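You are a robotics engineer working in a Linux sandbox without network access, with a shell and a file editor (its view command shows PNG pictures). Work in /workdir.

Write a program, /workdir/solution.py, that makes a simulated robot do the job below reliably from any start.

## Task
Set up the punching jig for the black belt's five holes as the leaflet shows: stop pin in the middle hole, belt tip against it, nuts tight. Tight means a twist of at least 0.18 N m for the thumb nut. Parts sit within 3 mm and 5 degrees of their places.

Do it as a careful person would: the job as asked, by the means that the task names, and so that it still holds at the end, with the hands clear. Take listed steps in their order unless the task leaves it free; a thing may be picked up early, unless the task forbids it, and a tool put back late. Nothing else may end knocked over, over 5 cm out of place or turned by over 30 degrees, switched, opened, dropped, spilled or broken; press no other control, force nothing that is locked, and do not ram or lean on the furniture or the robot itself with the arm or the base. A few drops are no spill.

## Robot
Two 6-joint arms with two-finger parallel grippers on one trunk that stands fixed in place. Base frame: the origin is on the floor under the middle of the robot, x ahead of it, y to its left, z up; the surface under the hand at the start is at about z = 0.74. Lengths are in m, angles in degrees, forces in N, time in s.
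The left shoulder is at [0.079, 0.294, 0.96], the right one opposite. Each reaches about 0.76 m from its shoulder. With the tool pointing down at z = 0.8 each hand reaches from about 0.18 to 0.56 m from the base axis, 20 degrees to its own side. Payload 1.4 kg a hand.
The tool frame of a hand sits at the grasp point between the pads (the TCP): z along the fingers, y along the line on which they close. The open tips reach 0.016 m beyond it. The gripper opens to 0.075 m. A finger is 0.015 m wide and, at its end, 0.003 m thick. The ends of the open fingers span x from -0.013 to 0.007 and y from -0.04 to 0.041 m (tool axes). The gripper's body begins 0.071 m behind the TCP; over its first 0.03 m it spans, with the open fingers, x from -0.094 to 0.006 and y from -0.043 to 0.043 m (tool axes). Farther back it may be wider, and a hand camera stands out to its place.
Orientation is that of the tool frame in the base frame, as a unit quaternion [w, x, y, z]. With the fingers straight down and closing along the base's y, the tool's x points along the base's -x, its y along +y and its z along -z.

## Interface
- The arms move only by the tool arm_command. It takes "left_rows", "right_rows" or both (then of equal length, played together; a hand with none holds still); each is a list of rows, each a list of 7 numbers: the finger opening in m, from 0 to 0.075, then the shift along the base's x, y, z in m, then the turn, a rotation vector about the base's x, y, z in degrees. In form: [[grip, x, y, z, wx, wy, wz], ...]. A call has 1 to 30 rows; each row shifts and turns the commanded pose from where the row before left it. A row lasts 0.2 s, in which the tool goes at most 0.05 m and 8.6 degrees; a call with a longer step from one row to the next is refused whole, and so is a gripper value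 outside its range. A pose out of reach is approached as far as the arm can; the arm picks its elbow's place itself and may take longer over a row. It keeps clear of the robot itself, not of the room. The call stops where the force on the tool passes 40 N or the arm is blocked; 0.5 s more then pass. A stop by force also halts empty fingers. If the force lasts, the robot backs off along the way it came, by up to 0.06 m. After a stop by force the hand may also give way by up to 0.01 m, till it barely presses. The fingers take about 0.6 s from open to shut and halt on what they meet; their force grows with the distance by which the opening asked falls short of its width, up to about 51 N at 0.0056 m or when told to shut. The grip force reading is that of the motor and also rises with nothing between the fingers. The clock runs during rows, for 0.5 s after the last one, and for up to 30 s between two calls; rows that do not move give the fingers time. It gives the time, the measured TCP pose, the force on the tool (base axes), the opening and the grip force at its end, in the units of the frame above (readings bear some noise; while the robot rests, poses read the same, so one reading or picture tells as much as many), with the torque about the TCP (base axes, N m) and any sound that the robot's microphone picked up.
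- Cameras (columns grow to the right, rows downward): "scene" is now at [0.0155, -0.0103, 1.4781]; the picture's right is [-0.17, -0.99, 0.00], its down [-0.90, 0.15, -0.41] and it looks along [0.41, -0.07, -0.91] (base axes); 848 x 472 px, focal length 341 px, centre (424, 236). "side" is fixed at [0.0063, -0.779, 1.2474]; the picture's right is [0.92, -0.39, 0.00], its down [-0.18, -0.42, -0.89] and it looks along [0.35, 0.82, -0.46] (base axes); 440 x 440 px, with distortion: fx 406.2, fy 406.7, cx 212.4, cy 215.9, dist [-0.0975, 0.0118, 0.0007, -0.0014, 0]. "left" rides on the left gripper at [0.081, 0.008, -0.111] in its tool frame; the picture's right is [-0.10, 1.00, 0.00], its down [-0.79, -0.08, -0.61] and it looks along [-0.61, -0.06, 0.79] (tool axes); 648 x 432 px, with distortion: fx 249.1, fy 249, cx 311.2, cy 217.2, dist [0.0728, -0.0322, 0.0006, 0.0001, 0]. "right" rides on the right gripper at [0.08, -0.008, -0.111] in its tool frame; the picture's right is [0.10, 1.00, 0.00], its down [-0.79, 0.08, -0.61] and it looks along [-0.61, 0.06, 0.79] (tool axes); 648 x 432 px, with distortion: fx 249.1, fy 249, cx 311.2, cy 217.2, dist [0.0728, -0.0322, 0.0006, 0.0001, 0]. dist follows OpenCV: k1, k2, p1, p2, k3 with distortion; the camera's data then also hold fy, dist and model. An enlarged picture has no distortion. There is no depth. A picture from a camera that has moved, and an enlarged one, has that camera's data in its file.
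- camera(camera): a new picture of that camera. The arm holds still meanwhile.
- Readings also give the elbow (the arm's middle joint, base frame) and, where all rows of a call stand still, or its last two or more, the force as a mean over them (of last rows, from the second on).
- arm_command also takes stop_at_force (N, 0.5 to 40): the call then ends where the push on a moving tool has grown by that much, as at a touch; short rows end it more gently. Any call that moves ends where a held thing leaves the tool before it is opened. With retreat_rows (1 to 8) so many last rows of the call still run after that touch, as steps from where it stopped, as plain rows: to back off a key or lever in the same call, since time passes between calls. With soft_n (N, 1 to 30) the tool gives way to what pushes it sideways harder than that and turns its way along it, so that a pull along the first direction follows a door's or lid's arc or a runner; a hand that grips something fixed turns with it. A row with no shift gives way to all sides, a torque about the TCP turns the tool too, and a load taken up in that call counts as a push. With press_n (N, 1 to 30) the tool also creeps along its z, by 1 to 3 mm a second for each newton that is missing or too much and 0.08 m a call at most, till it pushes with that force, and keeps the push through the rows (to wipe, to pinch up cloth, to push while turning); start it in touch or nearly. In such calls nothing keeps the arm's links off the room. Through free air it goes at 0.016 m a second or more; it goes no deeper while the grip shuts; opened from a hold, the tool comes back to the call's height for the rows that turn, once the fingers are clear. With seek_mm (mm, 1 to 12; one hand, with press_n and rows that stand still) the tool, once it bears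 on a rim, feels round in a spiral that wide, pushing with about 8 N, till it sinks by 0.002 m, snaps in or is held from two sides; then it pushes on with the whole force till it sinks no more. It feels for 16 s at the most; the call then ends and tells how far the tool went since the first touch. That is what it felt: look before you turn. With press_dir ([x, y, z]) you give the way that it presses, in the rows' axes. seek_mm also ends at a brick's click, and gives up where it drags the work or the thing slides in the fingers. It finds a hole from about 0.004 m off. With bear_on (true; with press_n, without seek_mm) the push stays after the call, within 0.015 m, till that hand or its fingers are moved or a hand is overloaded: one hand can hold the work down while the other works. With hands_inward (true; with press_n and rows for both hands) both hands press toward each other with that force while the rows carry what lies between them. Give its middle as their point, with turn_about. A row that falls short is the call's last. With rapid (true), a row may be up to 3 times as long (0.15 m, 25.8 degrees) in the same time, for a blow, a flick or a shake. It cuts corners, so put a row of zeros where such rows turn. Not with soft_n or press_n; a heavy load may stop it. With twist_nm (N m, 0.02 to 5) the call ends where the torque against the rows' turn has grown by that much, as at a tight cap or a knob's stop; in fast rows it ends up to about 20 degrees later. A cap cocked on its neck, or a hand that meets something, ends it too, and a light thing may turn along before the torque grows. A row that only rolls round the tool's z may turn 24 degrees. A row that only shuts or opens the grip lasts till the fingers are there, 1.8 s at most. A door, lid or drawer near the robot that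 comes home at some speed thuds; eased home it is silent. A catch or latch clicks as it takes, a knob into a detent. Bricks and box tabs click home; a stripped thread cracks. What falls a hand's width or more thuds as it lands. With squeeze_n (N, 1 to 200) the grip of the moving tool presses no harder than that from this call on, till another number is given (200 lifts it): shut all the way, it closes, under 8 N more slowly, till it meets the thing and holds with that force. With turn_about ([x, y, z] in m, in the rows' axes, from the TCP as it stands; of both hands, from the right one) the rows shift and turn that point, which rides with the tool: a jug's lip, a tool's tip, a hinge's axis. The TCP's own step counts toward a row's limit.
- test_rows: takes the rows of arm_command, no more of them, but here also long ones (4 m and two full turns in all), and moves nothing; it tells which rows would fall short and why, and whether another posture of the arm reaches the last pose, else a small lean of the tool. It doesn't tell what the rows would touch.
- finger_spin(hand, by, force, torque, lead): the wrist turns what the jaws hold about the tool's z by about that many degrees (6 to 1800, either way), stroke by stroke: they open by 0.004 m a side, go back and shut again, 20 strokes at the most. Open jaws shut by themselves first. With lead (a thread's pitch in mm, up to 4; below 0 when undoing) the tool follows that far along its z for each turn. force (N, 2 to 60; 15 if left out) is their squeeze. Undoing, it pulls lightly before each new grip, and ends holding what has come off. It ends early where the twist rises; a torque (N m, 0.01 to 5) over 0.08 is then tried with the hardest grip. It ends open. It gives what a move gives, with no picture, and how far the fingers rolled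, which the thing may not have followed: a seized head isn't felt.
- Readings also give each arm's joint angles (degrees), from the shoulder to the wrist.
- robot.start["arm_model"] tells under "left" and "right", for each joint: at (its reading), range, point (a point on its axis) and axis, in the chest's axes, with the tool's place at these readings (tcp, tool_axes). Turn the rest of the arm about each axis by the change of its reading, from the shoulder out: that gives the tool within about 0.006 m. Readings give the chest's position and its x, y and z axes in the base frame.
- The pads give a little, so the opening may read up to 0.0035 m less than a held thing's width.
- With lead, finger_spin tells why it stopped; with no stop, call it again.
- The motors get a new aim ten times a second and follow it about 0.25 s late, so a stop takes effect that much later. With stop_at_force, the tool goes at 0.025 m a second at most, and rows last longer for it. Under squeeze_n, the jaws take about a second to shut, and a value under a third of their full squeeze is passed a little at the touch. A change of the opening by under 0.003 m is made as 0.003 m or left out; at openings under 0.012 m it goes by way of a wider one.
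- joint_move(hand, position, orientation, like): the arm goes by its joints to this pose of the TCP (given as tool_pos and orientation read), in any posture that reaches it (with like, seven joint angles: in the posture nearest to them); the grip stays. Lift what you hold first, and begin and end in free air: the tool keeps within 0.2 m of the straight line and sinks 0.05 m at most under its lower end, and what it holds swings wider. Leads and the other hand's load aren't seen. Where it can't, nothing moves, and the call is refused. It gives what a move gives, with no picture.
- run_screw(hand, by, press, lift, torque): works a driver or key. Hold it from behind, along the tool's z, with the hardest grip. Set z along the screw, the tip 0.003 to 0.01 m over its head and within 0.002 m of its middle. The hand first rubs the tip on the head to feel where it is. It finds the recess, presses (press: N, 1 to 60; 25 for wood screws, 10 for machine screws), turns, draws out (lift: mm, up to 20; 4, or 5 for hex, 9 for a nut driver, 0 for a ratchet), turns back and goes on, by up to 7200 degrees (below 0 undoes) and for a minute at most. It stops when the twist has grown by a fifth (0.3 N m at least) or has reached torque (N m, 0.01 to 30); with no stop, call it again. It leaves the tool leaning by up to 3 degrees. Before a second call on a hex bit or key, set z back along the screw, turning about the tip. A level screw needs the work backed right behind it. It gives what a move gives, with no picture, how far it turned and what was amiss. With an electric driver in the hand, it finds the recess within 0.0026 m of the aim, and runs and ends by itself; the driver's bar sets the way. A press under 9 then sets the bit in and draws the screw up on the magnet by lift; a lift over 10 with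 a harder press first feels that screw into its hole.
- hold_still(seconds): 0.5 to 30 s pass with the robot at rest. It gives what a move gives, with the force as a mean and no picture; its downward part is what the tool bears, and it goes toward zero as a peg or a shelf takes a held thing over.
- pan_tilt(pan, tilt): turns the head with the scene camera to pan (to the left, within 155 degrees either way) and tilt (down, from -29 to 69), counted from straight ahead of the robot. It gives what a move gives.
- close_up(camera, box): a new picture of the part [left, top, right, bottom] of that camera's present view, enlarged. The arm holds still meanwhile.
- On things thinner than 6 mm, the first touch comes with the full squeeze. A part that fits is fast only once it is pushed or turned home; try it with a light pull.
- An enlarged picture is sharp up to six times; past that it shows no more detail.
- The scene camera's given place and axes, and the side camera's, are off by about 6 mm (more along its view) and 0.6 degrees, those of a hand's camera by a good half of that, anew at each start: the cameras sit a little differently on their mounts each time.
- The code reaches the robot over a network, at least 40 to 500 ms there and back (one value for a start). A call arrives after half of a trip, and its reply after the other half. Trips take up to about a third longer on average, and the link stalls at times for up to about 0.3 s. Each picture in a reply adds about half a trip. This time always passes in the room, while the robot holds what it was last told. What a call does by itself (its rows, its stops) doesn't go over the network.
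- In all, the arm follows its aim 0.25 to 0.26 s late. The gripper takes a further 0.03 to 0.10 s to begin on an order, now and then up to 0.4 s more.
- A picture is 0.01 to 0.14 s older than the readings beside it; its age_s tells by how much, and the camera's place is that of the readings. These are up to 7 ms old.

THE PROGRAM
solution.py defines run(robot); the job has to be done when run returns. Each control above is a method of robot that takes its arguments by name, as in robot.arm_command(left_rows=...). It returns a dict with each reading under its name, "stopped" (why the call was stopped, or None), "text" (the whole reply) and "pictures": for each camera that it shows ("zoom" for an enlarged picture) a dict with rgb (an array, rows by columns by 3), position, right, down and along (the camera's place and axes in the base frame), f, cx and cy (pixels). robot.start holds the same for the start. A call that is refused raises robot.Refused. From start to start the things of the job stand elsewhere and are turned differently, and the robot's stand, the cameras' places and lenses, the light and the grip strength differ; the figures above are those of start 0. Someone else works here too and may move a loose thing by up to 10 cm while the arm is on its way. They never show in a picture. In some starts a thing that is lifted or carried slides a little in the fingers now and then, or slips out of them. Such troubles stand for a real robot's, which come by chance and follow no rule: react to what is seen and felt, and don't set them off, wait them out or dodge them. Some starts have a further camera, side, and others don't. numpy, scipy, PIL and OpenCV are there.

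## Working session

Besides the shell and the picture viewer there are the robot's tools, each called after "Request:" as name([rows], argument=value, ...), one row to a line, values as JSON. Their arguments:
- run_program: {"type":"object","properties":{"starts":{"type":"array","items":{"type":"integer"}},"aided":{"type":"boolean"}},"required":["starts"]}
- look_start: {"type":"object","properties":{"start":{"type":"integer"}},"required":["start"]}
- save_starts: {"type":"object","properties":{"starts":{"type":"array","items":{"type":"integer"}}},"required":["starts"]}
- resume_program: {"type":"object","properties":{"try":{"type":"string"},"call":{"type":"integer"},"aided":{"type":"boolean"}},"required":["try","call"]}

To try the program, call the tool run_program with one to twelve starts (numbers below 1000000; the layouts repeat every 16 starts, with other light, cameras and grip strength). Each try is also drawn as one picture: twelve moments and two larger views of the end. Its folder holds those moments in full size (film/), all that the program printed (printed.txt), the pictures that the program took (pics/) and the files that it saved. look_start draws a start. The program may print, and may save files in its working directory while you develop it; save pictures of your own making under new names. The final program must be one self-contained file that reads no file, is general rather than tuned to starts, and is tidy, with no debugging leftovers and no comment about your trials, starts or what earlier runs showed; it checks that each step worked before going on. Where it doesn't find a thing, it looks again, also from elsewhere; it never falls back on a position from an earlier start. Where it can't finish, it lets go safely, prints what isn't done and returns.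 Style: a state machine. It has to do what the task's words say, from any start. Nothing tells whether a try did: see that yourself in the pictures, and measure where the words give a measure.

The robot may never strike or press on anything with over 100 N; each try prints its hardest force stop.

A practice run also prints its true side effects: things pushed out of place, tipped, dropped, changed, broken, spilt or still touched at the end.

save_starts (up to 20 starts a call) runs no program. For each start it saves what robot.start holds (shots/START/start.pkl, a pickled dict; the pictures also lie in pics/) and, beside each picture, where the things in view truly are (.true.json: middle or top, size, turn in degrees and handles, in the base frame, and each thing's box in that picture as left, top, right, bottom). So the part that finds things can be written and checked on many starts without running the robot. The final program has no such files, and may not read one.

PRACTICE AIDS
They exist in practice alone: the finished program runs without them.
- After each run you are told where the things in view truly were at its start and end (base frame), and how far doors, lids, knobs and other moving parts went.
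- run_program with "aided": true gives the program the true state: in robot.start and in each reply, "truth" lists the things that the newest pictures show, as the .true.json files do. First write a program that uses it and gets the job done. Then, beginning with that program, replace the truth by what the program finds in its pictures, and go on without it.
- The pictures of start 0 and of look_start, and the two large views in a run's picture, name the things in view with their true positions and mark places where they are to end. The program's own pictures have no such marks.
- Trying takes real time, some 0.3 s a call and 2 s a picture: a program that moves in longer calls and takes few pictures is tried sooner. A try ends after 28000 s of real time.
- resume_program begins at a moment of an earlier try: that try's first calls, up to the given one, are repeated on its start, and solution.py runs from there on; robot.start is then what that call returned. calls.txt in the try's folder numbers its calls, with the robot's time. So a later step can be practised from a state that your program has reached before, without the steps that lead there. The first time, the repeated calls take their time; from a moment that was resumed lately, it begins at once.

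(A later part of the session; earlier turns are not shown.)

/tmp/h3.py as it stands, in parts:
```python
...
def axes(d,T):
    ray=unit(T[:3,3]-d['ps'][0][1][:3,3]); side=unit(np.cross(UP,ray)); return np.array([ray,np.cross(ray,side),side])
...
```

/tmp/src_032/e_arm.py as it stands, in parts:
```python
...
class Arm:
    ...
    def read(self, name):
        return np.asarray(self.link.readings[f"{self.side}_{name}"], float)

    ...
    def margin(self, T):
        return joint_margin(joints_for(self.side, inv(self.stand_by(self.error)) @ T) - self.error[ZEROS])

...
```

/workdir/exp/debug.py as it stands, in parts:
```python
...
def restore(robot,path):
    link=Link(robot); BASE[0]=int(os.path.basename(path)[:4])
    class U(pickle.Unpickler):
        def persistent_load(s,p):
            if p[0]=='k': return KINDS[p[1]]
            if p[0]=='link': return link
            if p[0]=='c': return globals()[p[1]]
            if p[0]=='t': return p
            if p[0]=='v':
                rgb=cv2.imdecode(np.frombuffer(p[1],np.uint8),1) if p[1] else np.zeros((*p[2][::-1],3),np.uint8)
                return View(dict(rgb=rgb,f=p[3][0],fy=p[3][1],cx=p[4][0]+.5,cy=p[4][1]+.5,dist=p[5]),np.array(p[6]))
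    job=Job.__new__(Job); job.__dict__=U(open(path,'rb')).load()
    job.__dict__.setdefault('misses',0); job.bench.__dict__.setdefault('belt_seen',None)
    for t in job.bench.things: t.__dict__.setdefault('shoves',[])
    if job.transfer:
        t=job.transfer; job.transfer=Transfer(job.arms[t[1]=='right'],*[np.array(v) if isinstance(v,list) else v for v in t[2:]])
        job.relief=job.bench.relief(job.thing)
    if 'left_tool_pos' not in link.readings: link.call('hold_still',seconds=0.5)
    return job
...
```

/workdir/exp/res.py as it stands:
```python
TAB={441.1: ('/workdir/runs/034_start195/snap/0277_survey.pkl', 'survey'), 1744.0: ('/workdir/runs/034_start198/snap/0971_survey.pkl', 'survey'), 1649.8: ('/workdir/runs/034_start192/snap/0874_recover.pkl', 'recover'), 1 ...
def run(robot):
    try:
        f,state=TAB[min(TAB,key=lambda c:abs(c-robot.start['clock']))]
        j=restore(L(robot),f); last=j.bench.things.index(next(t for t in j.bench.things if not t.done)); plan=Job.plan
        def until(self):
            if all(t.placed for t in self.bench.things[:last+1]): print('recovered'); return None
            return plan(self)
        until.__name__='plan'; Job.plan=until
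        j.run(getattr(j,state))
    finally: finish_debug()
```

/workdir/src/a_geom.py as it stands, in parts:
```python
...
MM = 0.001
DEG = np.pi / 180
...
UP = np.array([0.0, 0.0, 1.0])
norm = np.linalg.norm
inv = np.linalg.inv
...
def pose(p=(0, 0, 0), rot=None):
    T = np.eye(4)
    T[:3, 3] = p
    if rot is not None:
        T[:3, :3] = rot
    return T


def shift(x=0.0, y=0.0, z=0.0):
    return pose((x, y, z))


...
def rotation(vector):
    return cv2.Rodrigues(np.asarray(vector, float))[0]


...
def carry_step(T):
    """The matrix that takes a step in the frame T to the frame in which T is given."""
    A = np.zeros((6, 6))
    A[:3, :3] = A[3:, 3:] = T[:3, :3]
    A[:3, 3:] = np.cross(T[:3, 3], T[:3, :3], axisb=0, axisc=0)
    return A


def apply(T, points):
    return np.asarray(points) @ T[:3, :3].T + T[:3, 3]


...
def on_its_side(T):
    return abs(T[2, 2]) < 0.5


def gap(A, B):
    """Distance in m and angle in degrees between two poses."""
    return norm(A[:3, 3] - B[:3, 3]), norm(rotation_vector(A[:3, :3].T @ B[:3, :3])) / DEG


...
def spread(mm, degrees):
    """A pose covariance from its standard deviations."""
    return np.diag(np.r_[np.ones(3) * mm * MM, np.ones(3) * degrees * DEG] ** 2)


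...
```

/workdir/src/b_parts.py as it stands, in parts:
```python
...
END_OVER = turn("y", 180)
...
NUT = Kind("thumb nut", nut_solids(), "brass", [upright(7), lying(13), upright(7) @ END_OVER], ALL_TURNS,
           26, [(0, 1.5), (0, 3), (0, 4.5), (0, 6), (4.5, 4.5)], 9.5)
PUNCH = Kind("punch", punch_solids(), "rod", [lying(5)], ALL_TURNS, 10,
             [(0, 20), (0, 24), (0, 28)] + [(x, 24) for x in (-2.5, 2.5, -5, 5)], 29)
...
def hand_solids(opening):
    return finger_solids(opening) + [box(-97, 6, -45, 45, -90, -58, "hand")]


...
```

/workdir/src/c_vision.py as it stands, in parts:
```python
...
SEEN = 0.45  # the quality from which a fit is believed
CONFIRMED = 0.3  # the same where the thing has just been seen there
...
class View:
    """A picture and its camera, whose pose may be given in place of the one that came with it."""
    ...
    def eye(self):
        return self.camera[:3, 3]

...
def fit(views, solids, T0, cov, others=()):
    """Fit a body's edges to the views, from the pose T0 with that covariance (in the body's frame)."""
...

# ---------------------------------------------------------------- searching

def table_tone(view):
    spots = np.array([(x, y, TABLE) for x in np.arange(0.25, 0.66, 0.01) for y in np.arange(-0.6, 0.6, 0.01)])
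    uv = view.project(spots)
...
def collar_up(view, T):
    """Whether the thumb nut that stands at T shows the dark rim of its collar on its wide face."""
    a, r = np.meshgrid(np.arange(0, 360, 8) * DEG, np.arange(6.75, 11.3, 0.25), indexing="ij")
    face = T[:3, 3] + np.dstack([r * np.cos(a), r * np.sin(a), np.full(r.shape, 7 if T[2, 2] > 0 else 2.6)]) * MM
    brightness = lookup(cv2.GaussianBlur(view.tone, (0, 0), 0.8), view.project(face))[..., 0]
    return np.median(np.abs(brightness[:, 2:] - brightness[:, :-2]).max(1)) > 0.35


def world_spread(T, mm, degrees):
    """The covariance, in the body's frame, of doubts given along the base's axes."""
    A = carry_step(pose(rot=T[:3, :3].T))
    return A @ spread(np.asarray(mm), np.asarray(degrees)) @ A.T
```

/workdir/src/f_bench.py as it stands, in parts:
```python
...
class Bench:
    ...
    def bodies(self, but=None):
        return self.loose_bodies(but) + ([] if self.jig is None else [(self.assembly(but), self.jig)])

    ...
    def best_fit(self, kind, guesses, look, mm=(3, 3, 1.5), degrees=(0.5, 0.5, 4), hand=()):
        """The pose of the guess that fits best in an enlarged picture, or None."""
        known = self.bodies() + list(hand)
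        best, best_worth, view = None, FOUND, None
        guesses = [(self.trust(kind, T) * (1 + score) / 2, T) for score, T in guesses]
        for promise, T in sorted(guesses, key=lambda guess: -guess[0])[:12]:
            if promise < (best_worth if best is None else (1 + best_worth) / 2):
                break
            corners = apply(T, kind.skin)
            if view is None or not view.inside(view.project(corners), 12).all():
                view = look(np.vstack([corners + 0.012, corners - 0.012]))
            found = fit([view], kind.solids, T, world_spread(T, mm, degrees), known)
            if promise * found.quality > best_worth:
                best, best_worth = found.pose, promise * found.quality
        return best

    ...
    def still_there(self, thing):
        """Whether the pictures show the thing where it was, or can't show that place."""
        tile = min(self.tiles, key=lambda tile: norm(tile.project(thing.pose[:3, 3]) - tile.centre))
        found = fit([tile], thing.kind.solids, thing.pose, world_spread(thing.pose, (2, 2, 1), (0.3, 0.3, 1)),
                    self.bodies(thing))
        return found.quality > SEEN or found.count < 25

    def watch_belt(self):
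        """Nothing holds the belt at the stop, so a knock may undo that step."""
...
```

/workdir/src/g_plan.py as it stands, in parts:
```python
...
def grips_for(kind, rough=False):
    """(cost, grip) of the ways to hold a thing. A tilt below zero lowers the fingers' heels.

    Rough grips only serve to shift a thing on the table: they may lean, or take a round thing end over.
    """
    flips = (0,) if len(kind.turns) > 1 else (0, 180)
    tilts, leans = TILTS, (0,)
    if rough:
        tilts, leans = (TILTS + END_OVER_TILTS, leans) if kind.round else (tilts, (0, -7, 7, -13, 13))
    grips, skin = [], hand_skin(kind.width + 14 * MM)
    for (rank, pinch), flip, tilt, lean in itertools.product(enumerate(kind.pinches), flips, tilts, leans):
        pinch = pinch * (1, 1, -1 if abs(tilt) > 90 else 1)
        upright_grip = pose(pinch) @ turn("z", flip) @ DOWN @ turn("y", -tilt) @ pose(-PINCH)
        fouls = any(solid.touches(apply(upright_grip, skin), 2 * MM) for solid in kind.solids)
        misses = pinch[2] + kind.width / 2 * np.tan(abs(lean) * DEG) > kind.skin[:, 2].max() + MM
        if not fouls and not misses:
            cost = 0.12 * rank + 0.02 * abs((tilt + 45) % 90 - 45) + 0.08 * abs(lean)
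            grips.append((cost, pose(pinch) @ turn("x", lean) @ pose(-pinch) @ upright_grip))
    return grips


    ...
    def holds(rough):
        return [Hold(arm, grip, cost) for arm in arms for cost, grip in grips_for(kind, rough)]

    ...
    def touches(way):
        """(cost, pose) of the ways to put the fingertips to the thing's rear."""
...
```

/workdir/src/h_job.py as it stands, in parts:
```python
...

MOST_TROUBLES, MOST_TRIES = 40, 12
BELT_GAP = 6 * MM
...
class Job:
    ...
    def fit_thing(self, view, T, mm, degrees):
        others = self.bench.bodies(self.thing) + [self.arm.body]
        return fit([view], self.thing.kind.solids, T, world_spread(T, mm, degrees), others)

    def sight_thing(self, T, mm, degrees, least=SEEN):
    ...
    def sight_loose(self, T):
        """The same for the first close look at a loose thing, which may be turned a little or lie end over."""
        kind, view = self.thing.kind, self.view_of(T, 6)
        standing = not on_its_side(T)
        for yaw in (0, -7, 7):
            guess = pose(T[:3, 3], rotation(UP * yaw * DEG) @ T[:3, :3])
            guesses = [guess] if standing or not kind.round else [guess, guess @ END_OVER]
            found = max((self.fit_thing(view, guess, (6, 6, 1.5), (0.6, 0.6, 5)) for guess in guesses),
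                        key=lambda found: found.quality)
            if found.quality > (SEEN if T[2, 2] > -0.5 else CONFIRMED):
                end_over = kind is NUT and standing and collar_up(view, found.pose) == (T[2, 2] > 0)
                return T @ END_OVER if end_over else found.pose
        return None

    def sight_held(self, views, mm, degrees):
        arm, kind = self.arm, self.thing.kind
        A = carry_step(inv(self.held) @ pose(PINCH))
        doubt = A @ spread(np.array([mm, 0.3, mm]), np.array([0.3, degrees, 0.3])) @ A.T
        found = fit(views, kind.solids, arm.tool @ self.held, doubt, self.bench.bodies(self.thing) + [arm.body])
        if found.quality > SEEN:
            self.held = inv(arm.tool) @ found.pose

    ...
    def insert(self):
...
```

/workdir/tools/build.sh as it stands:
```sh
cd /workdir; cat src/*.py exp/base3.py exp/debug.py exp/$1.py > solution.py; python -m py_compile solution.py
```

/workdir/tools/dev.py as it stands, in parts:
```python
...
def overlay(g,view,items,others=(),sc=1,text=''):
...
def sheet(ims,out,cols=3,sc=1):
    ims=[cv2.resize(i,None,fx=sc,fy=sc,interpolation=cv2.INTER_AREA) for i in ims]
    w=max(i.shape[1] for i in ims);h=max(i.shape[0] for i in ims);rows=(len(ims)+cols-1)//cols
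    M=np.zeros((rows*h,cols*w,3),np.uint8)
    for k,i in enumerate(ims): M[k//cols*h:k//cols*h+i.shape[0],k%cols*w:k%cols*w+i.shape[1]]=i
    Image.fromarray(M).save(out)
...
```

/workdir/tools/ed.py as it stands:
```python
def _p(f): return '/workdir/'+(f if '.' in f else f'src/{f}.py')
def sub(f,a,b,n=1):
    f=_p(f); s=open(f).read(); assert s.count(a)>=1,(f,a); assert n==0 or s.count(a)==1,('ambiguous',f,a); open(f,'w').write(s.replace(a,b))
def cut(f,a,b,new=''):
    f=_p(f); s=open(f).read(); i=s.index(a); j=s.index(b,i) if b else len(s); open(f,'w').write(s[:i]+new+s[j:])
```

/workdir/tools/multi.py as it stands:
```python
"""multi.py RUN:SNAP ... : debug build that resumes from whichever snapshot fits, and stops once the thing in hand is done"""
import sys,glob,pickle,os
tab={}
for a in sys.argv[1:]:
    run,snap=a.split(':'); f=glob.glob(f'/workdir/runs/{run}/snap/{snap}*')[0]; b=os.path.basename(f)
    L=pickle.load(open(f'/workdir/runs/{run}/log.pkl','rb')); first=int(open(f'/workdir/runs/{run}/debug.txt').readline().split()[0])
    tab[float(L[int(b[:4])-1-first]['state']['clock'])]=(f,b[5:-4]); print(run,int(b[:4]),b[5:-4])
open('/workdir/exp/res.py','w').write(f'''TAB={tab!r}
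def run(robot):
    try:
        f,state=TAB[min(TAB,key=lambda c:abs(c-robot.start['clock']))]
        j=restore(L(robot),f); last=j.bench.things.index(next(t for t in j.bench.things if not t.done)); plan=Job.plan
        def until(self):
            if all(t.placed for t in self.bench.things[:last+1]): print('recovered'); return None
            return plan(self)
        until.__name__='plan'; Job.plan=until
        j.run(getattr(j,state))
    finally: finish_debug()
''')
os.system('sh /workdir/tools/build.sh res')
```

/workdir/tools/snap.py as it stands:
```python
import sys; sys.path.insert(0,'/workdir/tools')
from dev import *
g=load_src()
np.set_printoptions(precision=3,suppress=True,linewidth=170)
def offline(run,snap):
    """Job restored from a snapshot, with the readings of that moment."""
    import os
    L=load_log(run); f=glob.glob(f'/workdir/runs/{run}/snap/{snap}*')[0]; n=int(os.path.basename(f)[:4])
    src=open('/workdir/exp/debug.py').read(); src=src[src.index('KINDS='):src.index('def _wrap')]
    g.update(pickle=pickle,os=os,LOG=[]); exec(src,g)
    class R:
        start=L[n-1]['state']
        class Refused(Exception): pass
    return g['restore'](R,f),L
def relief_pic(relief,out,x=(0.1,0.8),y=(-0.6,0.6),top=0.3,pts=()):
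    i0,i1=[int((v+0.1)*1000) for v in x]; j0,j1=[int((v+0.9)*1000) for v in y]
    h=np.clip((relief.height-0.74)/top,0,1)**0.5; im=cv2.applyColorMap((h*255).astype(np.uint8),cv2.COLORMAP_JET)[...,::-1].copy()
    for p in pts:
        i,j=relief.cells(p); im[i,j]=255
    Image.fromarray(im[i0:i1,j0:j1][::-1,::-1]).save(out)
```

View /tmp/m.png

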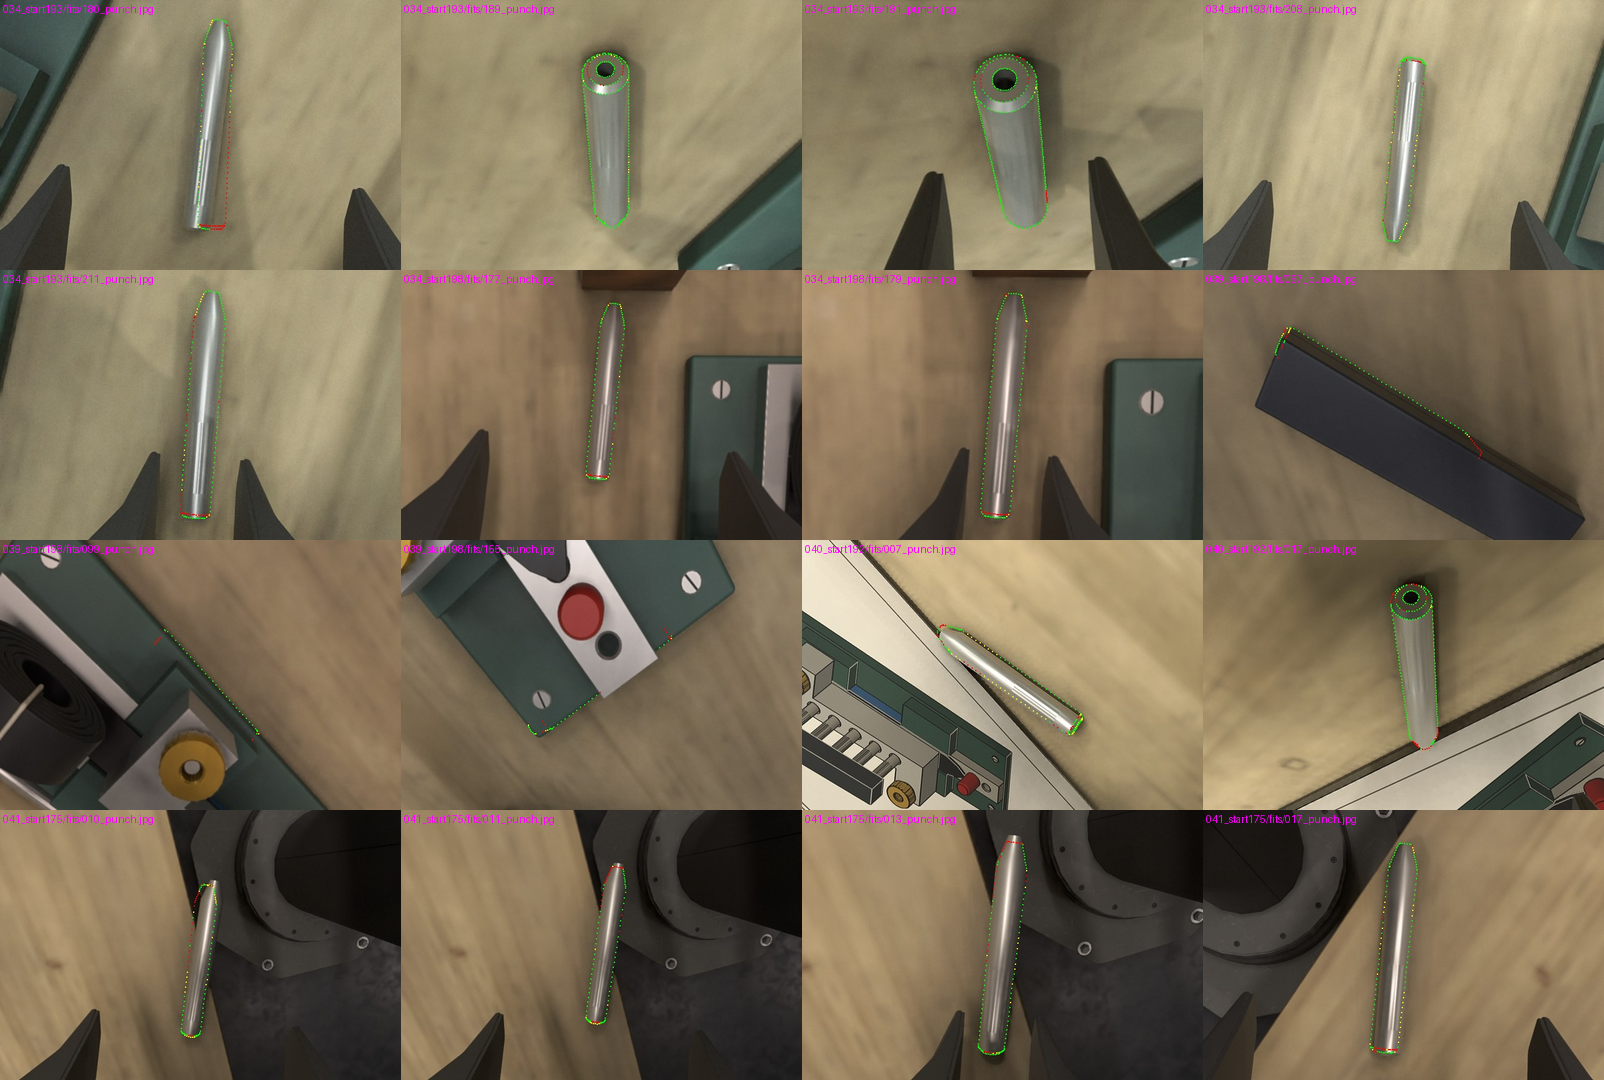

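```bash
cd /workdir && sed -n 110,236p src/a_geom.py
```

```text
    """A convex piece of one material, with the straight edges that a camera may see."""

    at = np.eye(4)
    flat = False  # a mere mark on another piece's face
    sunk = 0.0  # how far behind that face it still shows

    def __init__(self, corners, material, lines=()):
        self.corners = np.asarray(corners, float) * MM
        self.material = material
        self.lines = [(np.array(a) * MM, np.array(b) * MM) for a, b in lines]
        planes = ConvexHull(self.corners).equations
        self.planes = planes[np.unique(planes.round(6) + 0.0, axis=0, return_index=True)[1]]
        self.middle = (self.corners.min(0) + self.corners.max(0)) / 2
        self.radius = norm(self.corners - self.middle, axis=1).max()

    def edges(self, eye, spacing):
        """Points along the edges, and the edges' directions there."""
        return sample_lines(self.lines, spacing)

    def moved(self, T):
        other = copy.copy(self)
        other.corners, other.middle = apply(T, self.corners), apply(T, self.middle)
        other.lines = [apply(T, line) for line in self.lines]
        other.planes, other.at = self.planes @ inv(T), T @ self.at
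        return other

    def touches(self, points, margin):
        return np.any(np.all(points @ self.planes[:, :3].T + self.planes[:, 3] < margin, axis=1))

    def skin(self, spacing):
        """Points all over the surface."""
        found = []
        for a, b, c in self.corners[ConvexHull(self.corners).simplices]:
            u, v = (np.linspace(0, 1, int(max(lengths) / spacing) + 2)
                    for lengths in ((norm(b - a), norm(c - a)), (norm(c - b),)))
            found.append((a + u[:, None, None] * (b - a + v[:, None] * (c - b))).reshape(-1, 3))
        found = np.vstack(found)
        return np.vstack([self.corners, found[np.unique((found / spacing).round(), axis=0, return_index=True)[1]]])


class Round(Solid):
    """A cylinder or cone frustum round the z of the frame `at`."""

    def __init__(self, x, y, z0, z1, d0, d1, material, at=np.eye(4)):
        self.at = at @ shift(x * MM, y * MM)
        self.rims = [(z0 * MM, d0 * MM / 2), (z1 * MM, d1 * MM / 2)]
        corners = np.vstack([self.rim(z, r, 16)[0] for z, r in self.rims])
        super().__init__(corners / MM, material)

    def rim(self, z, r, count):
        a = np.arange(count) * 2 * np.pi / count
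        points = np.c_[r * np.cos(a), r * np.sin(a), np.full(count, z)]
        return apply(self.at, points), np.c_[-np.sin(a), np.cos(a), 0 * a] @ self.at[:3, :3].T

    def edges(self, eye, spacing):
        rims = self.rims[1:] if self.flat else self.rims
        found = [self.rim(z, r, max(10, int(2 * np.pi * r / spacing))) for z, r in rims]
        (z0, r0), (z1, r1) = self.rims
        e = apply(inv(self.at), eye)
        reach = (r0 + (r1 - r0) * (e[2] - z0) / (z1 - z0)) / max(np.hypot(e[0], e[1]), 1e-9)
        if not self.flat and abs(reach) < 1:
            angles = np.arctan2(e[1], e[0]) + np.arccos(reach) * np.array([-1, 1])
            found.append(sample_lines(
                [apply(self.at, [[r * np.cos(a), r * np.sin(a), z] for z, r in self.rims]) for a in angles], spacing))
        return np.vstack([f[0] for f in found]), np.vstack([f[1] for f in found])


def sample_lines(lines, spacing):
    points, directions = [np.zeros((0, 3))], [np.zeros((0, 3))]
    for a, b in lines:
        count = int(norm(b - a) / spacing)
        points.append(a + (b - a) * ((np.arange(count) + 0.5) / max(count, 1))[:, None])
        directions.append(np.tile(unit(b - a), (count, 1)))
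    return np.vstack(points), np.vstack(directions)


def prism(outline, z0, z1, material):
    low, high = ([(x, y, z) for x, y in outline] for z in (z0, z1))
    lines = [(ring[i - 1], ring[i]) for ring in (low, high) for i in range(len(ring))] + list(zip(low, high))
    return Solid(low + high, material, lines)


def box(x0, x1, y0, y1, z0, z1, material):
    return prism([(x0, y0), (x1, y0), (x1, y1), (x0, y1)], z0, z1, material)


def mark(x, y, z, diameter, material, at=np.eye(4), depth=0.0):
    """A round spot on a face, or that far under it."""
    spot = Round(x, y, z - depth - 0.1, z - depth + 0.05, diameter, diameter, material, at)
    spot.flat, spot.sunk = True, 1.8 * depth * MM
    return spot


def bore(x, y, z, mouth, diameter, at=np.eye(4), materials=("bevel", "hole")):
    """The look of a chamfered hole."""
    return [mark(x, y, z, mouth, materials[0], at), mark(x, y, z, diameter, materials[1], at, (mouth - diameter) / 2)]


def lathe(x, y, profile, material, at=np.eye(4)):
    """A turned piece from its (height, diameter) profile."""
    return [Round(x, y, z0, z1, d0, d1, material, at)
            for (z0, d0), (z1, d1) in zip(profile, profile[1:]) if z1 > z0]


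def cast(eye, rays, bodies):
    """Distance, material and normal of what each ray meets first; the table lies behind all."""
    depth = np.where(rays[:, 2] < -1e-6, (TABLE - 0.03 - eye[2]) / np.minimum(rays[:, 2], -1e-6), 9.0)
    depth = np.maximum(depth, 0.5)
    material = np.full(len(rays), "wood", object)
    normal = np.tile(UP, (len(rays), 1))
    for solids, T in bodies:
        origin, local = apply(inv(T), eye), rays @ T[:3, :3]
        for solid in solids:
            to = solid.middle - origin
            near = np.flatnonzero((local @ to) ** 2 > to @ to - solid.radius ** 2)
            if not len(near):
                continue
            slope = local[near] @ solid.planes[:, :3].T
            slope[np.abs(slope) < 1e-9] = 1e-9
            t = -(solid.planes[:, :3] @ origin + solid.planes[:, 3]) / slope
            entries = np.where(slope < 0, t, -np.inf)
            entry = entries.max(1)
            hit = (entry < np.where(slope > 0, t, np.inf).min(1)) & (entry > 0) & (entry - solid.sunk < depth[near])
            index = near[hit]
            depth[index], material[index] = entry[hit] - solid.sunk, solid.material
            normal[index] = solid.planes[entries[hit].argmax(1), :3] @ T[:3, :3].T
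    return depth, material, normal
```

```bash
cd /workdir && cat > /tmp/e2.py <<'EOF'
import sys; sys.path.insert(0,'/workdir/tools')
from ed import *
sub('a_geom','''    def touches(self, points, margin):
        return np.any(np.all(points @ self.planes[:, :3].T + self.planes[:, 3] < margin, axis=1))
''','''    def holds(self, points, margin):
        """For each point: whether it lies in the solid, grown by the margin."""
        return np.all(points @ self.planes[:, :3].T + self.planes[:, 3] < margin, axis=1)
''')
sub('g_plan','''solid.touches(apply(upright_grip, skin), 2 * MM) for''','''solid.holds(apply(upright_grip, skin), 2 * MM).any() for''')
cut('c_vision','''def world_spread(T, mm, degrees):''',None,'')
s=open('/workdir/src/c_vision.py').read().rstrip('\n')+'\n'; open('/workdir/src/c_vision.py','w').write(s)
sub('c_vision','''

# ---------------------------------------------------------------- searching
''','''

def fit_near(view, kind, T, mm, degrees, others):
    """Fit a thing from doubts along the base's axes. If it lies on its side, it can't be sunk in another."""
    A = carry_step(pose(rot=T[:3, :3].T))
    found = fit([view], kind.solids, T, A @ spread(np.asarray(mm), np.asarray(degrees)) @ A.T, others)
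    sunk = np.zeros(len(kind.skin), bool)
    for solids, place in others if on_its_side(T) else ():
        points = apply(inv(place) @ found.pose, kind.skin)
        sunk |= np.any([solid.holds(points, -0.5 * MM) for solid in solids], axis=0)
    return found._replace(quality=found.quality * (1 - sunk.mean()))


# ---------------------------------------------------------------- searching
''')
sub('f_bench','''fit([view], kind.solids, T, world_spread(T, mm, degrees), known)''','''fit_near(view, kind, T, mm, degrees, known)''')
sub('f_bench','''fit([tile], thing.kind.solids, thing.pose, world_spread(thing.pose, (2, 2, 1), (0.3, 0.3, 1)),
                    self.bodies(thing))''','''fit_near(tile, thing.kind, thing.pose, (2, 2, 1), (0.3, 0.3, 1), self.bodies(thing))''')
sub('h_job','''        others = self.bench.bodies(self.thing) + [self.arm.body]
        return fit([view], self.thing.kind.solids, T, world_spread(T, mm, degrees), others)
''','''        return fit_near(view, self.thing.kind, T, mm, degrees, self.bench.bodies(self.thing) + [self.arm.body])
''')
cut('h_job','''        standing = not on_its_side(T)
''','''    def sight_held''','''        guesses = [pose(T[:3, 3], rotation(UP * yaw * DEG) @ T[:3, :3]) for yaw in (0, -7, 7)]
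        if kind.round and on_its_side(T):
            guesses = [guess @ shift(y=aside * MM) @ end
                       for guess in guesses for aside in (0, -5, 5) for end in (np.eye(4), END_OVER)]
        found = max((self.fit_thing(view, guess, (6, 6, 1.5), (0.6, 0.6, 5)) for guess in guesses),
                    key=lambda found: found.quality)
        if found.quality < (SEEN if T[2, 2] > -0.5 else CONFIRMED):
            return None
        end_over = kind is NUT and not on_its_side(T) and collar_up(view, found.pose) == (T[2, 2] > 0)
        return T @ END_OVER if end_over else found.pose

''')
sub('tools/snap.py','''    class R:
        start=L[n-1]['state']''','''    first=int(open(f'/workdir/runs/{run}/debug.txt').readline().split()[0])
    class R:
        start=L[max(n-1-first,0)]['state']''')
sub('tools/snap.py',"    class R:\n        start=L[max(n-1-first,0)]['state']","    class R:\n        start=L[max(n-1-first,0)]['state']")
EOF
python /tmp/e2.py; grep -n world_spread src/*.py; head -3 runs/034_start193/debug.txt
cat > /tmp/w2.py <<'EOF'
import sys,time; sys.path.insert(0,'/workdir/tools')
from snap import *
globals().update(g)
import os
ims=[]
for run,ns in (('039_start198',(5,11,18,27,36,66,99,150)),('034_start193',(180,189,207)),('034_start198',(177,)),('040_start192',(7,17)),('041_start175',(9,17))):
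    F={f['n']:f for f in pickle.load(open(f'/workdir/runs/{run}/fits.pkl','rb'))}
    first=int(open(f'/workdir/runs/{run}/debug.txt').readline().split()[0])
    snaps=sorted(os.path.basename(s) for s in glob.glob(f'/workdir/runs/{run}/snap/*_plan.pkl'))
    for n in ns:
        f=F[n]; sn=[s for s in snaps if int(s[:4])<=f['call']+first][-1]
        j,L=offline(run,sn[:-4]); j.thing=next(t for t in j.bench.things if not t.done)
        c,cam=f['cams'][0]; view=View(list(L[c-1]['out']['pictures'].values())[0],cam)
        st=L[c-1]['state']; T=f['others'][-1][2]
        side=min(('left','right'),key=lambda s:np.linalg.norm(np.array(st[s+'_tool_pos'])-T[:3,3]))
        j.arm=type('A',(),dict(body=(hand_solids(st[side+'_grip_width']),T)))
        j.view_of=lambda *a:view; Q=[]; ft=j.fit_thing
        def spy(*a):
            r=ft(*a); Q.append(r.quality); return r
        j.fit_thing=spy
        t0=time.time(); r=j.sight_loose(f['T0'])
        print(run,n,None if r is None else (r[:3,3],'flip' if gap(r,f['T0'])[1]>90 else ''),np.array(Q).reshape(-1,2).max(0).round(2),'%.1fs'%(time.time()-t0))
        ims.append(overlay(g,view,[] if r is None else [(PUNCH.solids,r)],text=f'{run} {n}'))
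sheet(ims,'/tmp/m.png',4,0.62)
EOF
python /tmp/w2.py
```

```text
0 == prepare None t=0
7   fit 1 S jig q0.90 793 [-2.84  0.9   5.47 -0.03 -0.14 -0.11]
7   guesses jig ['0.69@0.442,-0.023', '0.69@0.442,-0.022', '0.66@0.443,-0.038', '0.65@0.442,-0.038', '0.31@0.646,-0.099'] -> [ 0.44 -0.02  0.75]
039_start198 5 (array([ 0.452, -0.176,  0.745]), '') [0.69 0.52] 0.8s
039_start198 11 (array([ 0.45 , -0.176,  0.744]), '') [0.54 0.41] 0.8s
039_start198 18 (array([ 0.452, -0.175,  0.745]), 'flip') [0.48 0.69] 0.9s
039_start198 27 (array([ 0.452, -0.176,  0.745]), 'flip') [0.52 0.67] 0.9s
039_start198 36 (array([ 0.453, -0.176,  0.745]), 'flip') [0.47 0.68] 0.9s
039_start198 66 None [0.23 0.33] 0.5s
039_start198 99 (array([ 0.35 , -0.136,  0.745]), '') [0.47 0.37] 0.6s
039_start198 150 None [0.34 0.39] 0.7s
034_start193 180 (array([ 0.344, -0.119,  0.746]), '') [0.48 0.36] 0.9s
034_start193 189 (array([ 0.344, -0.119,  0.747]), '') [0.88 0.69] 1.2s
034_start193 207 (array([ 0.329, -0.086,  0.745]), 'flip') [0.56 0.72] 0.9s
034_start198 177 (array([ 0.478, -0.223,  0.744]), '') [0.55 0.51] 0.9s
040_start192 7 (array([0.542, 0.039, 0.743]), '') [0.67 0.51] 0.9s
040_start192 17 (array([0.524, 0.03 , 0.742]), '') [0.74 0.55] 1.1s
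041_start175 9 (array([ 0.238, -0.005,  0.745]), 'flip') [0.49 0.56] 0.9s
041_start175 17 (array([ 0.258, -0.049,  0.746]), '') [0.62 0.41] 0.9s
```

View /tmp/m.png

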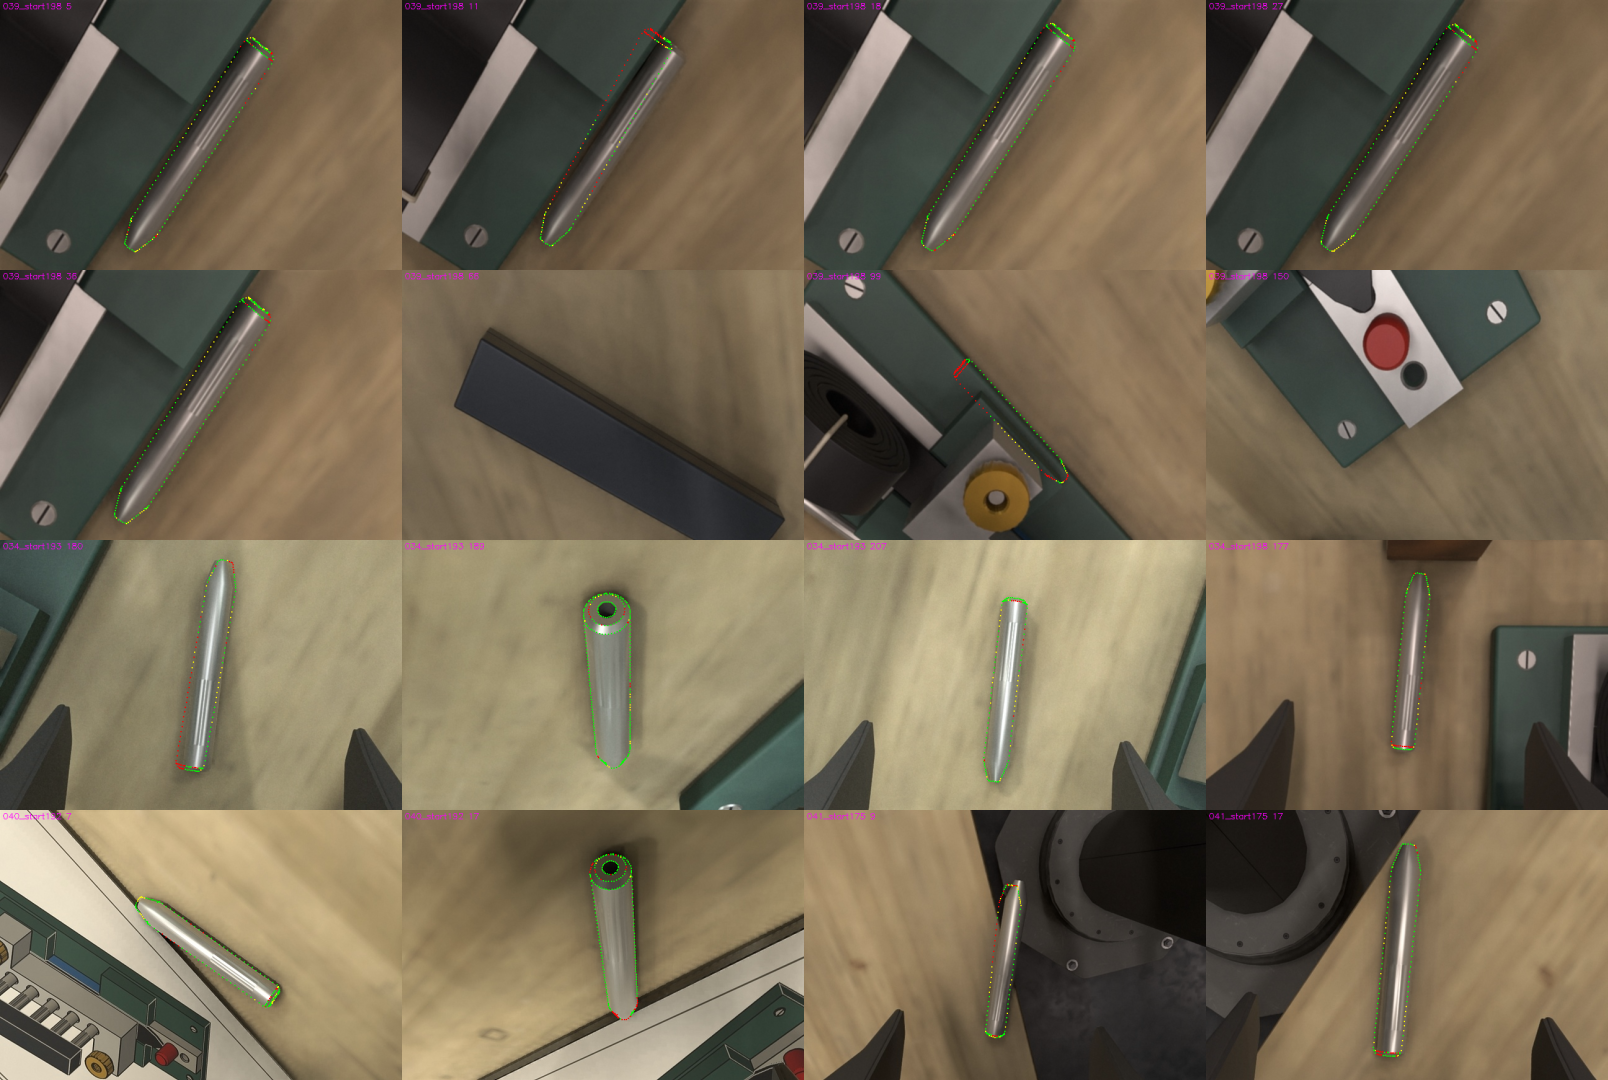

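```bash
cd /workdir && python - <<'EOF'
import sys; sys.path.insert(0,'/workdir/tools')
from ed import *
sub('c_vision','(1 - sunk.mean()))','(1 - sunk.mean()) ** 2)')
EOF
python tools/multi.py 034_start198:0971_survey 034_start198:0309
```

```text
034_start198 971 survey
034_start198 309 recover
```

Request:
resume_program(try="034_start198", call=971)

```text
start 198: the program ran to its end; ended at 2186 s after 238 calls; force stops 0; side effects: none; picture: runs/042_start198/film.png
truly, at the start (base frame, m): punching pad middle [0.529, 0.256, 0.745], turned 159.0 degrees; stop pin middle [0.539, -0.197, 0.754], turned 135.0 degrees; pointed belt blank middle [0.252, -0.105, 0.77], turned 91.0 degrees; punch guide middle [0.297, 0.203, 0.754], turned 122.0 degrees; drive punch middle [0.47, -0.283, 0.782], turned -90.0 degrees; drive punch middle [0.47, -0.319, 0.782], turned -90.0 degrees; drive punch middle [0.47, -0.355, 0.782], turned -90.0 degrees; drive punch middle [0.47, -0.391, 0.782], turned -90.0 degrees; drive punch middle [0.47, -0.427, 0.782], turned -90.0 degrees; striking bar middle [0.455, 0.143, 0.749], turned 135.0 degrees; thumb nut middle [0.27, -0.314, 0.747], turned 129.0 degrees; thumb nut middle [0.362, -0.445, 0.747], turned -104.0 degrees; brass buckle prong middle [0.282, -0.604, 0.751], turned to -0.0 degrees (shut 0.0, open 75.0); leather washer middle [0.36, 0.383, 0.745], turned -90.0 degrees; leather washer middle [0.285, 0.383, 0.745], turned -90.0 degrees; brass buckle middle [0.287, -0.648, 0.744], turned -84.0 degrees
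truly, at the end (base frame, m): punching pad middle [0.395, -0.07, 0.755], turned 90.0 degrees; stop pin middle [0.395, 0.044, 0.765], turned -11.0 degrees; pointed belt blank middle [0.395, -0.093, 0.79], turned -90.0 degrees; punch guide middle [0.395, -0.07, 0.778], turned 90.0 degrees; drive punch middle [0.394, -0.026, 0.799], turned 121.0 degrees; drive punch middle [0.395, -0.048, 0.799], turned 120.0 degrees; drive punch middle [0.395, -0.07, 0.799], turned -142.0 degrees; drive punch middle [0.395, -0.092, 0.799], turned 173.0 degrees; drive punch middle [0.47, -0.427, 0.782], turned -90.0 degrees; striking bar middle [0.455, 0.143, 0.749], turned 135.0 degrees; thumb nut middle [0.426, -0.01, 0.799], turned 28.0 degrees; thumb nut middle [0.364, -0.13, 0.799], turned 143.0 degrees; brass buckle prong middle [0.282, -0.604, 0.751], turned to -0.0 degrees (shut 0.0, open 75.0); leather washer middle [0.285, 0.575, 0.745], turned -90.0 degrees; leather washer middle [0.285, 0.511, 0.745], turned -90.0 degrees; brass buckle middle [0.287, -0.648, 0.744], turned -84.0 degrees
truly, parts that move: brass buckle prong turns from 0 (shut) to 75 (open) degrees: -0 at the start, -0 to -0 on the way, -0 at the end
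shove: no way was found to get at the punch
shove: no way was found to get at the punch
shove: no way was found to get at the punch
recovered
```

Request:
resume_program(try="034_start198", call=309)

```text
start 198: the program ran to its end; ended at 584 s after 73 calls; force stops 0; side effects: none; picture: runs/043_start198/film.png
truly, at the start (base frame, m): punching pad middle [0.529, 0.256, 0.745], turned 159.0 degrees; stop pin middle [0.539, -0.197, 0.754], turned 135.0 degrees; pointed belt blank middle [0.252, -0.105, 0.77], turned 91.0 degrees; punch guide middle [0.297, 0.203, 0.754], turned 122.0 degrees; drive punch middle [0.47, -0.283, 0.782], turned -90.0 degrees; drive punch middle [0.47, -0.319, 0.782], turned -90.0 degrees; drive punch middle [0.47, -0.355, 0.782], turned -90.0 degrees; drive punch middle [0.47, -0.391, 0.782], turned -90.0 degrees; drive punch middle [0.47, -0.427, 0.782], turned -90.0 degrees; striking bar middle [0.455, 0.143, 0.749], turned 135.0 degrees; thumb nut middle [0.27, -0.314, 0.747], turned 129.0 degrees; thumb nut middle [0.362, -0.445, 0.747], turned -104.0 degrees; brass buckle prong middle [0.282, -0.604, 0.751], turned to -0.0 degrees (shut 0.0, open 75.0); leather washer middle [0.36, 0.383, 0.745], turned -90.0 degrees; leather washer middle [0.285, 0.383, 0.745], turned -90.0 degrees; brass buckle middle [0.287, -0.648, 0.744], turned -84.0 degrees
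truly, at the end (base frame, m): punching pad middle [0.395, -0.07, 0.755], turned 90.0 degrees; stop pin middle [0.395, 0.044, 0.765], turned -11.0 degrees; pointed belt blank middle [0.395, -0.093, 0.79], turned -90.0 degrees; punch guide middle [0.395, -0.071, 0.778], turned 90.0 degrees; drive punch middle [0.47, -0.283, 0.782], turned -90.0 degrees; drive punch middle [0.47, -0.319, 0.782], turned -90.0 degrees; drive punch middle [0.47, -0.355, 0.782], turned -90.0 degrees; drive punch middle [0.47, -0.391, 0.782], turned -90.0 degrees; drive punch middle [0.47, -0.427, 0.782], turned -90.0 degrees; striking bar middle [0.455, 0.143, 0.749], turned 135.0 degrees; thumb nut middle [0.27, -0.314, 0.747], turned 129.0 degrees; thumb nut middle [0.362, -0.445, 0.747], turned -104.0 degrees; brass buckle prong middle [0.282, -0.604, 0.751], turned to -0.0 degrees (shut 0.0, open 75.0); leather washer middle [0.285, 0.575, 0.745], turned -90.0 degrees; leather washer middle [0.285, 0.511, 0.745], turned -90.0 degrees; brass buckle middle [0.287, -0.648, 0.744], turned -84.0 degrees
truly, parts that move: brass buckle prong turns from 0 (shut) to 75 (open) degrees: -0 at the start, -0 to -0 on the way, -0 at the end
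recovered
```

```bash
cd /workdir && grep -v "step\|settle" runs/042_start198/debug.txt | grep "==\|TROUBLE\|guesses\|plan\|lower" | cut -c1-170 | head -70; python - <<'EOF'
import sys; sys.path.insert(0,'/workdir/tools')
from ed import *
sub('exp/debug.py',"job.bench.__dict__.setdefault('belt_seen',None)","old='belt_seen' not in job.bench.__dict__; job.bench.__dict__.setdefault('belt_seen',None)\n    if old: job.bench.watch_belt()")
EOF
python tools/multi.py 034_start198:0309
```

```text
971 == survey punch t=1747
975   guesses punch ['0.70@0.449,-0.174', '0.70@0.395,-0.097'] -> None
976   guesses punch ['0.66@0.453,-0.175', '0.66@0.453,-0.176', '0.52@0.452,-0.167', '0.52@0.452,-0.165', '0.39@0.484,-0.409'] -> [ 0.45 -0.17  0.74]
976 == plan punch t=1747
976 == shove punch t=1747
992   lower -> 0.1 off [-0.65  0.05  0.09]
997 == survey punch t=1795
1004   guesses punch ['0.70@0.473,-0.141', '0.70@0.395,-0.097'] -> None
1006   guesses punch ['0.62@0.453,-0.172', '0.61@0.453,-0.173', '0.53@0.452,-0.161', '0.50@0.452,-0.172', '0.38@0.492,-0.416'] -> [ 0.45 -0.17  0.74]
1006 == plan punch t=1805
1006 == shove punch t=1805
1009    TROUBLE no way was found to get at the punch
1009 == recover punch t=1820
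1012 == survey punch t=1832
1019   guesses punch ['0.70@0.453,-0.174', '0.70@0.395,-0.097'] -> [ 0.45 -0.17  0.74]
1019 == plan punch t=1842
1019 == shove punch t=1842
1022    TROUBLE no way was found to get at the punch
1022 == recover punch t=1854
1025 == survey punch t=1867
1032   guesses punch ['0.70@0.453,-0.173', '0.70@0.395,-0.097'] -> [ 0.45 -0.17  0.74]
1032 == plan punch t=1876
1032 == shove punch t=1876
1048   lower -> 0.0 off [-0.91  0.43  0.02]
1053 == survey punch t=1924
1059   guesses punch ['0.70@0.453,-0.212', '0.70@0.395,-0.097'] -> None
1060   guesses punch ['0.57@0.451,-0.213', '0.56@0.451,-0.214', '0.38@0.492,-0.416', '0.37@0.482,-0.407'] -> [ 0.45 -0.21  0.74]
1060 == plan punch t=1933
1060 == shove punch t=1933
1063    TROUBLE no way was found to get at the punch
1063 == recover punch t=1946
1066 == survey punch t=1956
1072   guesses punch ['0.70@0.451,-0.215', '0.70@0.395,-0.097'] -> [ 0.45 -0.21  0.74]
1072 == plan punch t=1964
1072 == shove punch t=1964
1088   lower -> -0.0 off [ 0.08 -0.18 -0.04]
1093 == survey punch t=2010
1100   guesses punch ['0.70@0.488,-0.204', '0.70@0.395,-0.097'] -> None
1101   guesses punch ['0.68@0.456,-0.212', '0.67@0.456,-0.211', '0.37@0.488,-0.412', '0.37@0.488,-0.412', '0.23@0.452,-0.188'] -> [ 0.45 -0.21  0.74]
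1101 == plan punch t=2020
1103    plan right tilt -80 pinch [ 2.5  0.  24. ] open 0.017 final False [11. 44. 96. 42. 10. 97.] [23. 59. 65. 51.  9. 67.]
1103 == approach punch t=2020
1106 == plan punch t=2037
1108    plan right tilt 100 pinch [ -2.5   0.  -24. ] open 0.017 final False [11. 44. 96. 41. 10. 92.] [  3.  19. 140.  22. -10. -93.]
1108 == approach punch t=2037
1116 == grasp punch t=2056
1121   lower -> -0.3 off [-0.22  0.61 -0.25]
1124 == carry punch t=2065
1127 == insert punch t=2074
1145   lower -> -0.3 off [ 0.39  1.21 -0.01]
1145 == release punch t=2096
1148 == survey punch t=2101
1154 == plan punch t=2109
1156    plan right tilt 60 pinch [-5.  0. 24.] open 0.024 final True [-31.  38. 125.  34.  25. -55.] [ 13.  20. 137. -16.  50.  44.]
1156 == approach punch t=2109
1165 == grasp punch t=2126
1169   lower -> 0.1 off [-0.74  0.23  0.09]
1172 == carry punch t=2134
1175 == align punch t=2144
1182 == insert punch t=2149
1199   lower -> -0.8 off [0.12 1.94 0.02]
1199 == release punch t=2170
1202 == check punch t=2175
1204 == survey punch t=2175
034_start198 309 recover
```

Request:
resume_program(try="034_start198", call=309)

```text
start 198: the program ran to its end; ended at 644 s after 116 calls; force stops 0; side effects: none; picture: runs/044_start198/film.png
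truly, at the start (base frame, m): punching pad middle [0.529, 0.256, 0.745], turned 159.0 degrees; stop pin middle [0.539, -0.197, 0.754], turned 135.0 degrees; pointed belt blank middle [0.252, -0.105, 0.77], turned 91.0 degrees; punch guide middle [0.297, 0.203, 0.754], turned 122.0 degrees; drive punch middle [0.47, -0.283, 0.782], turned -90.0 degrees; drive punch middle [0.47, -0.319, 0.782], turned -90.0 degrees; drive punch middle [0.47, -0.355, 0.782], turned -90.0 degrees; drive punch middle [0.47, -0.391, 0.782], turned -90.0 degrees; drive punch middle [0.47, -0.427, 0.782], turned -90.0 degrees; striking bar middle [0.455, 0.143, 0.749], turned 135.0 degrees; thumb nut middle [0.27, -0.314, 0.747], turned 129.0 degrees; thumb nut middle [0.362, -0.445, 0.747], turned -104.0 degrees; brass buckle prong middle [0.282, -0.604, 0.751], turned to -0.0 degrees (shut 0.0, open 75.0); leather washer middle [0.36, 0.383, 0.745], turned -90.0 degrees; leather washer middle [0.285, 0.383, 0.745], turned -90.0 degrees; brass buckle middle [0.287, -0.648, 0.744], turned -84.0 degrees
truly, at the end (base frame, m): punching pad middle [0.395, -0.07, 0.755], turned 90.0 degrees; stop pin middle [0.395, 0.044, 0.765], turned -11.0 degrees; pointed belt blank middle [0.395, -0.09, 0.79], turned -90.0 degrees; punch guide middle [0.395, -0.069, 0.778], turned 90.0 degrees; drive punch middle [0.47, -0.283, 0.782], turned -90.0 degrees; drive punch middle [0.47, -0.319, 0.782], turned -90.0 degrees; drive punch middle [0.47, -0.355, 0.782], turned -90.0 degrees; drive punch middle [0.47, -0.391, 0.782], turned -90.0 degrees; drive punch middle [0.47, -0.427, 0.782], turned -90.0 degrees; striking bar middle [0.455, 0.143, 0.749], turned 135.0 degrees; thumb nut middle [0.27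, -0.314, 0.747], turned 129.0 degrees; thumb nut middle [0.362, -0.445, 0.747], turned -104.0 degrees; brass buckle prong middle [0.282, -0.604, 0.751], turned to -0.0 degrees (shut 0.0, open 75.0); leather washer middle [0.285, 0.575, 0.745], turned -90.0 degrees; leather washer middle [0.285, 0.511, 0.745], turned -90.0 degrees; brass buckle middle [0.287, -0.648, 0.744], turned -84.0 degrees
truly, parts that move: brass buckle prong turns from 0 (shut) to 75 (open) degrees: -0 at the start, -0 to -0 on the way, -0 at the end
recovered
```

```bash
cd /workdir && sed -i 's/^MOST_TROUBLES, MOST_TRIES = 40, 12/MOST_TROUBLES, MOST_TRIES = 50, 16/' src/h_job.py && cp -r src /tmp/src_045 && sh tools/build.sh full && cat exp/full.py
```

```text
def run(robot):
    try: Job(L(robot)).run()
    finally: finish_debug()
```

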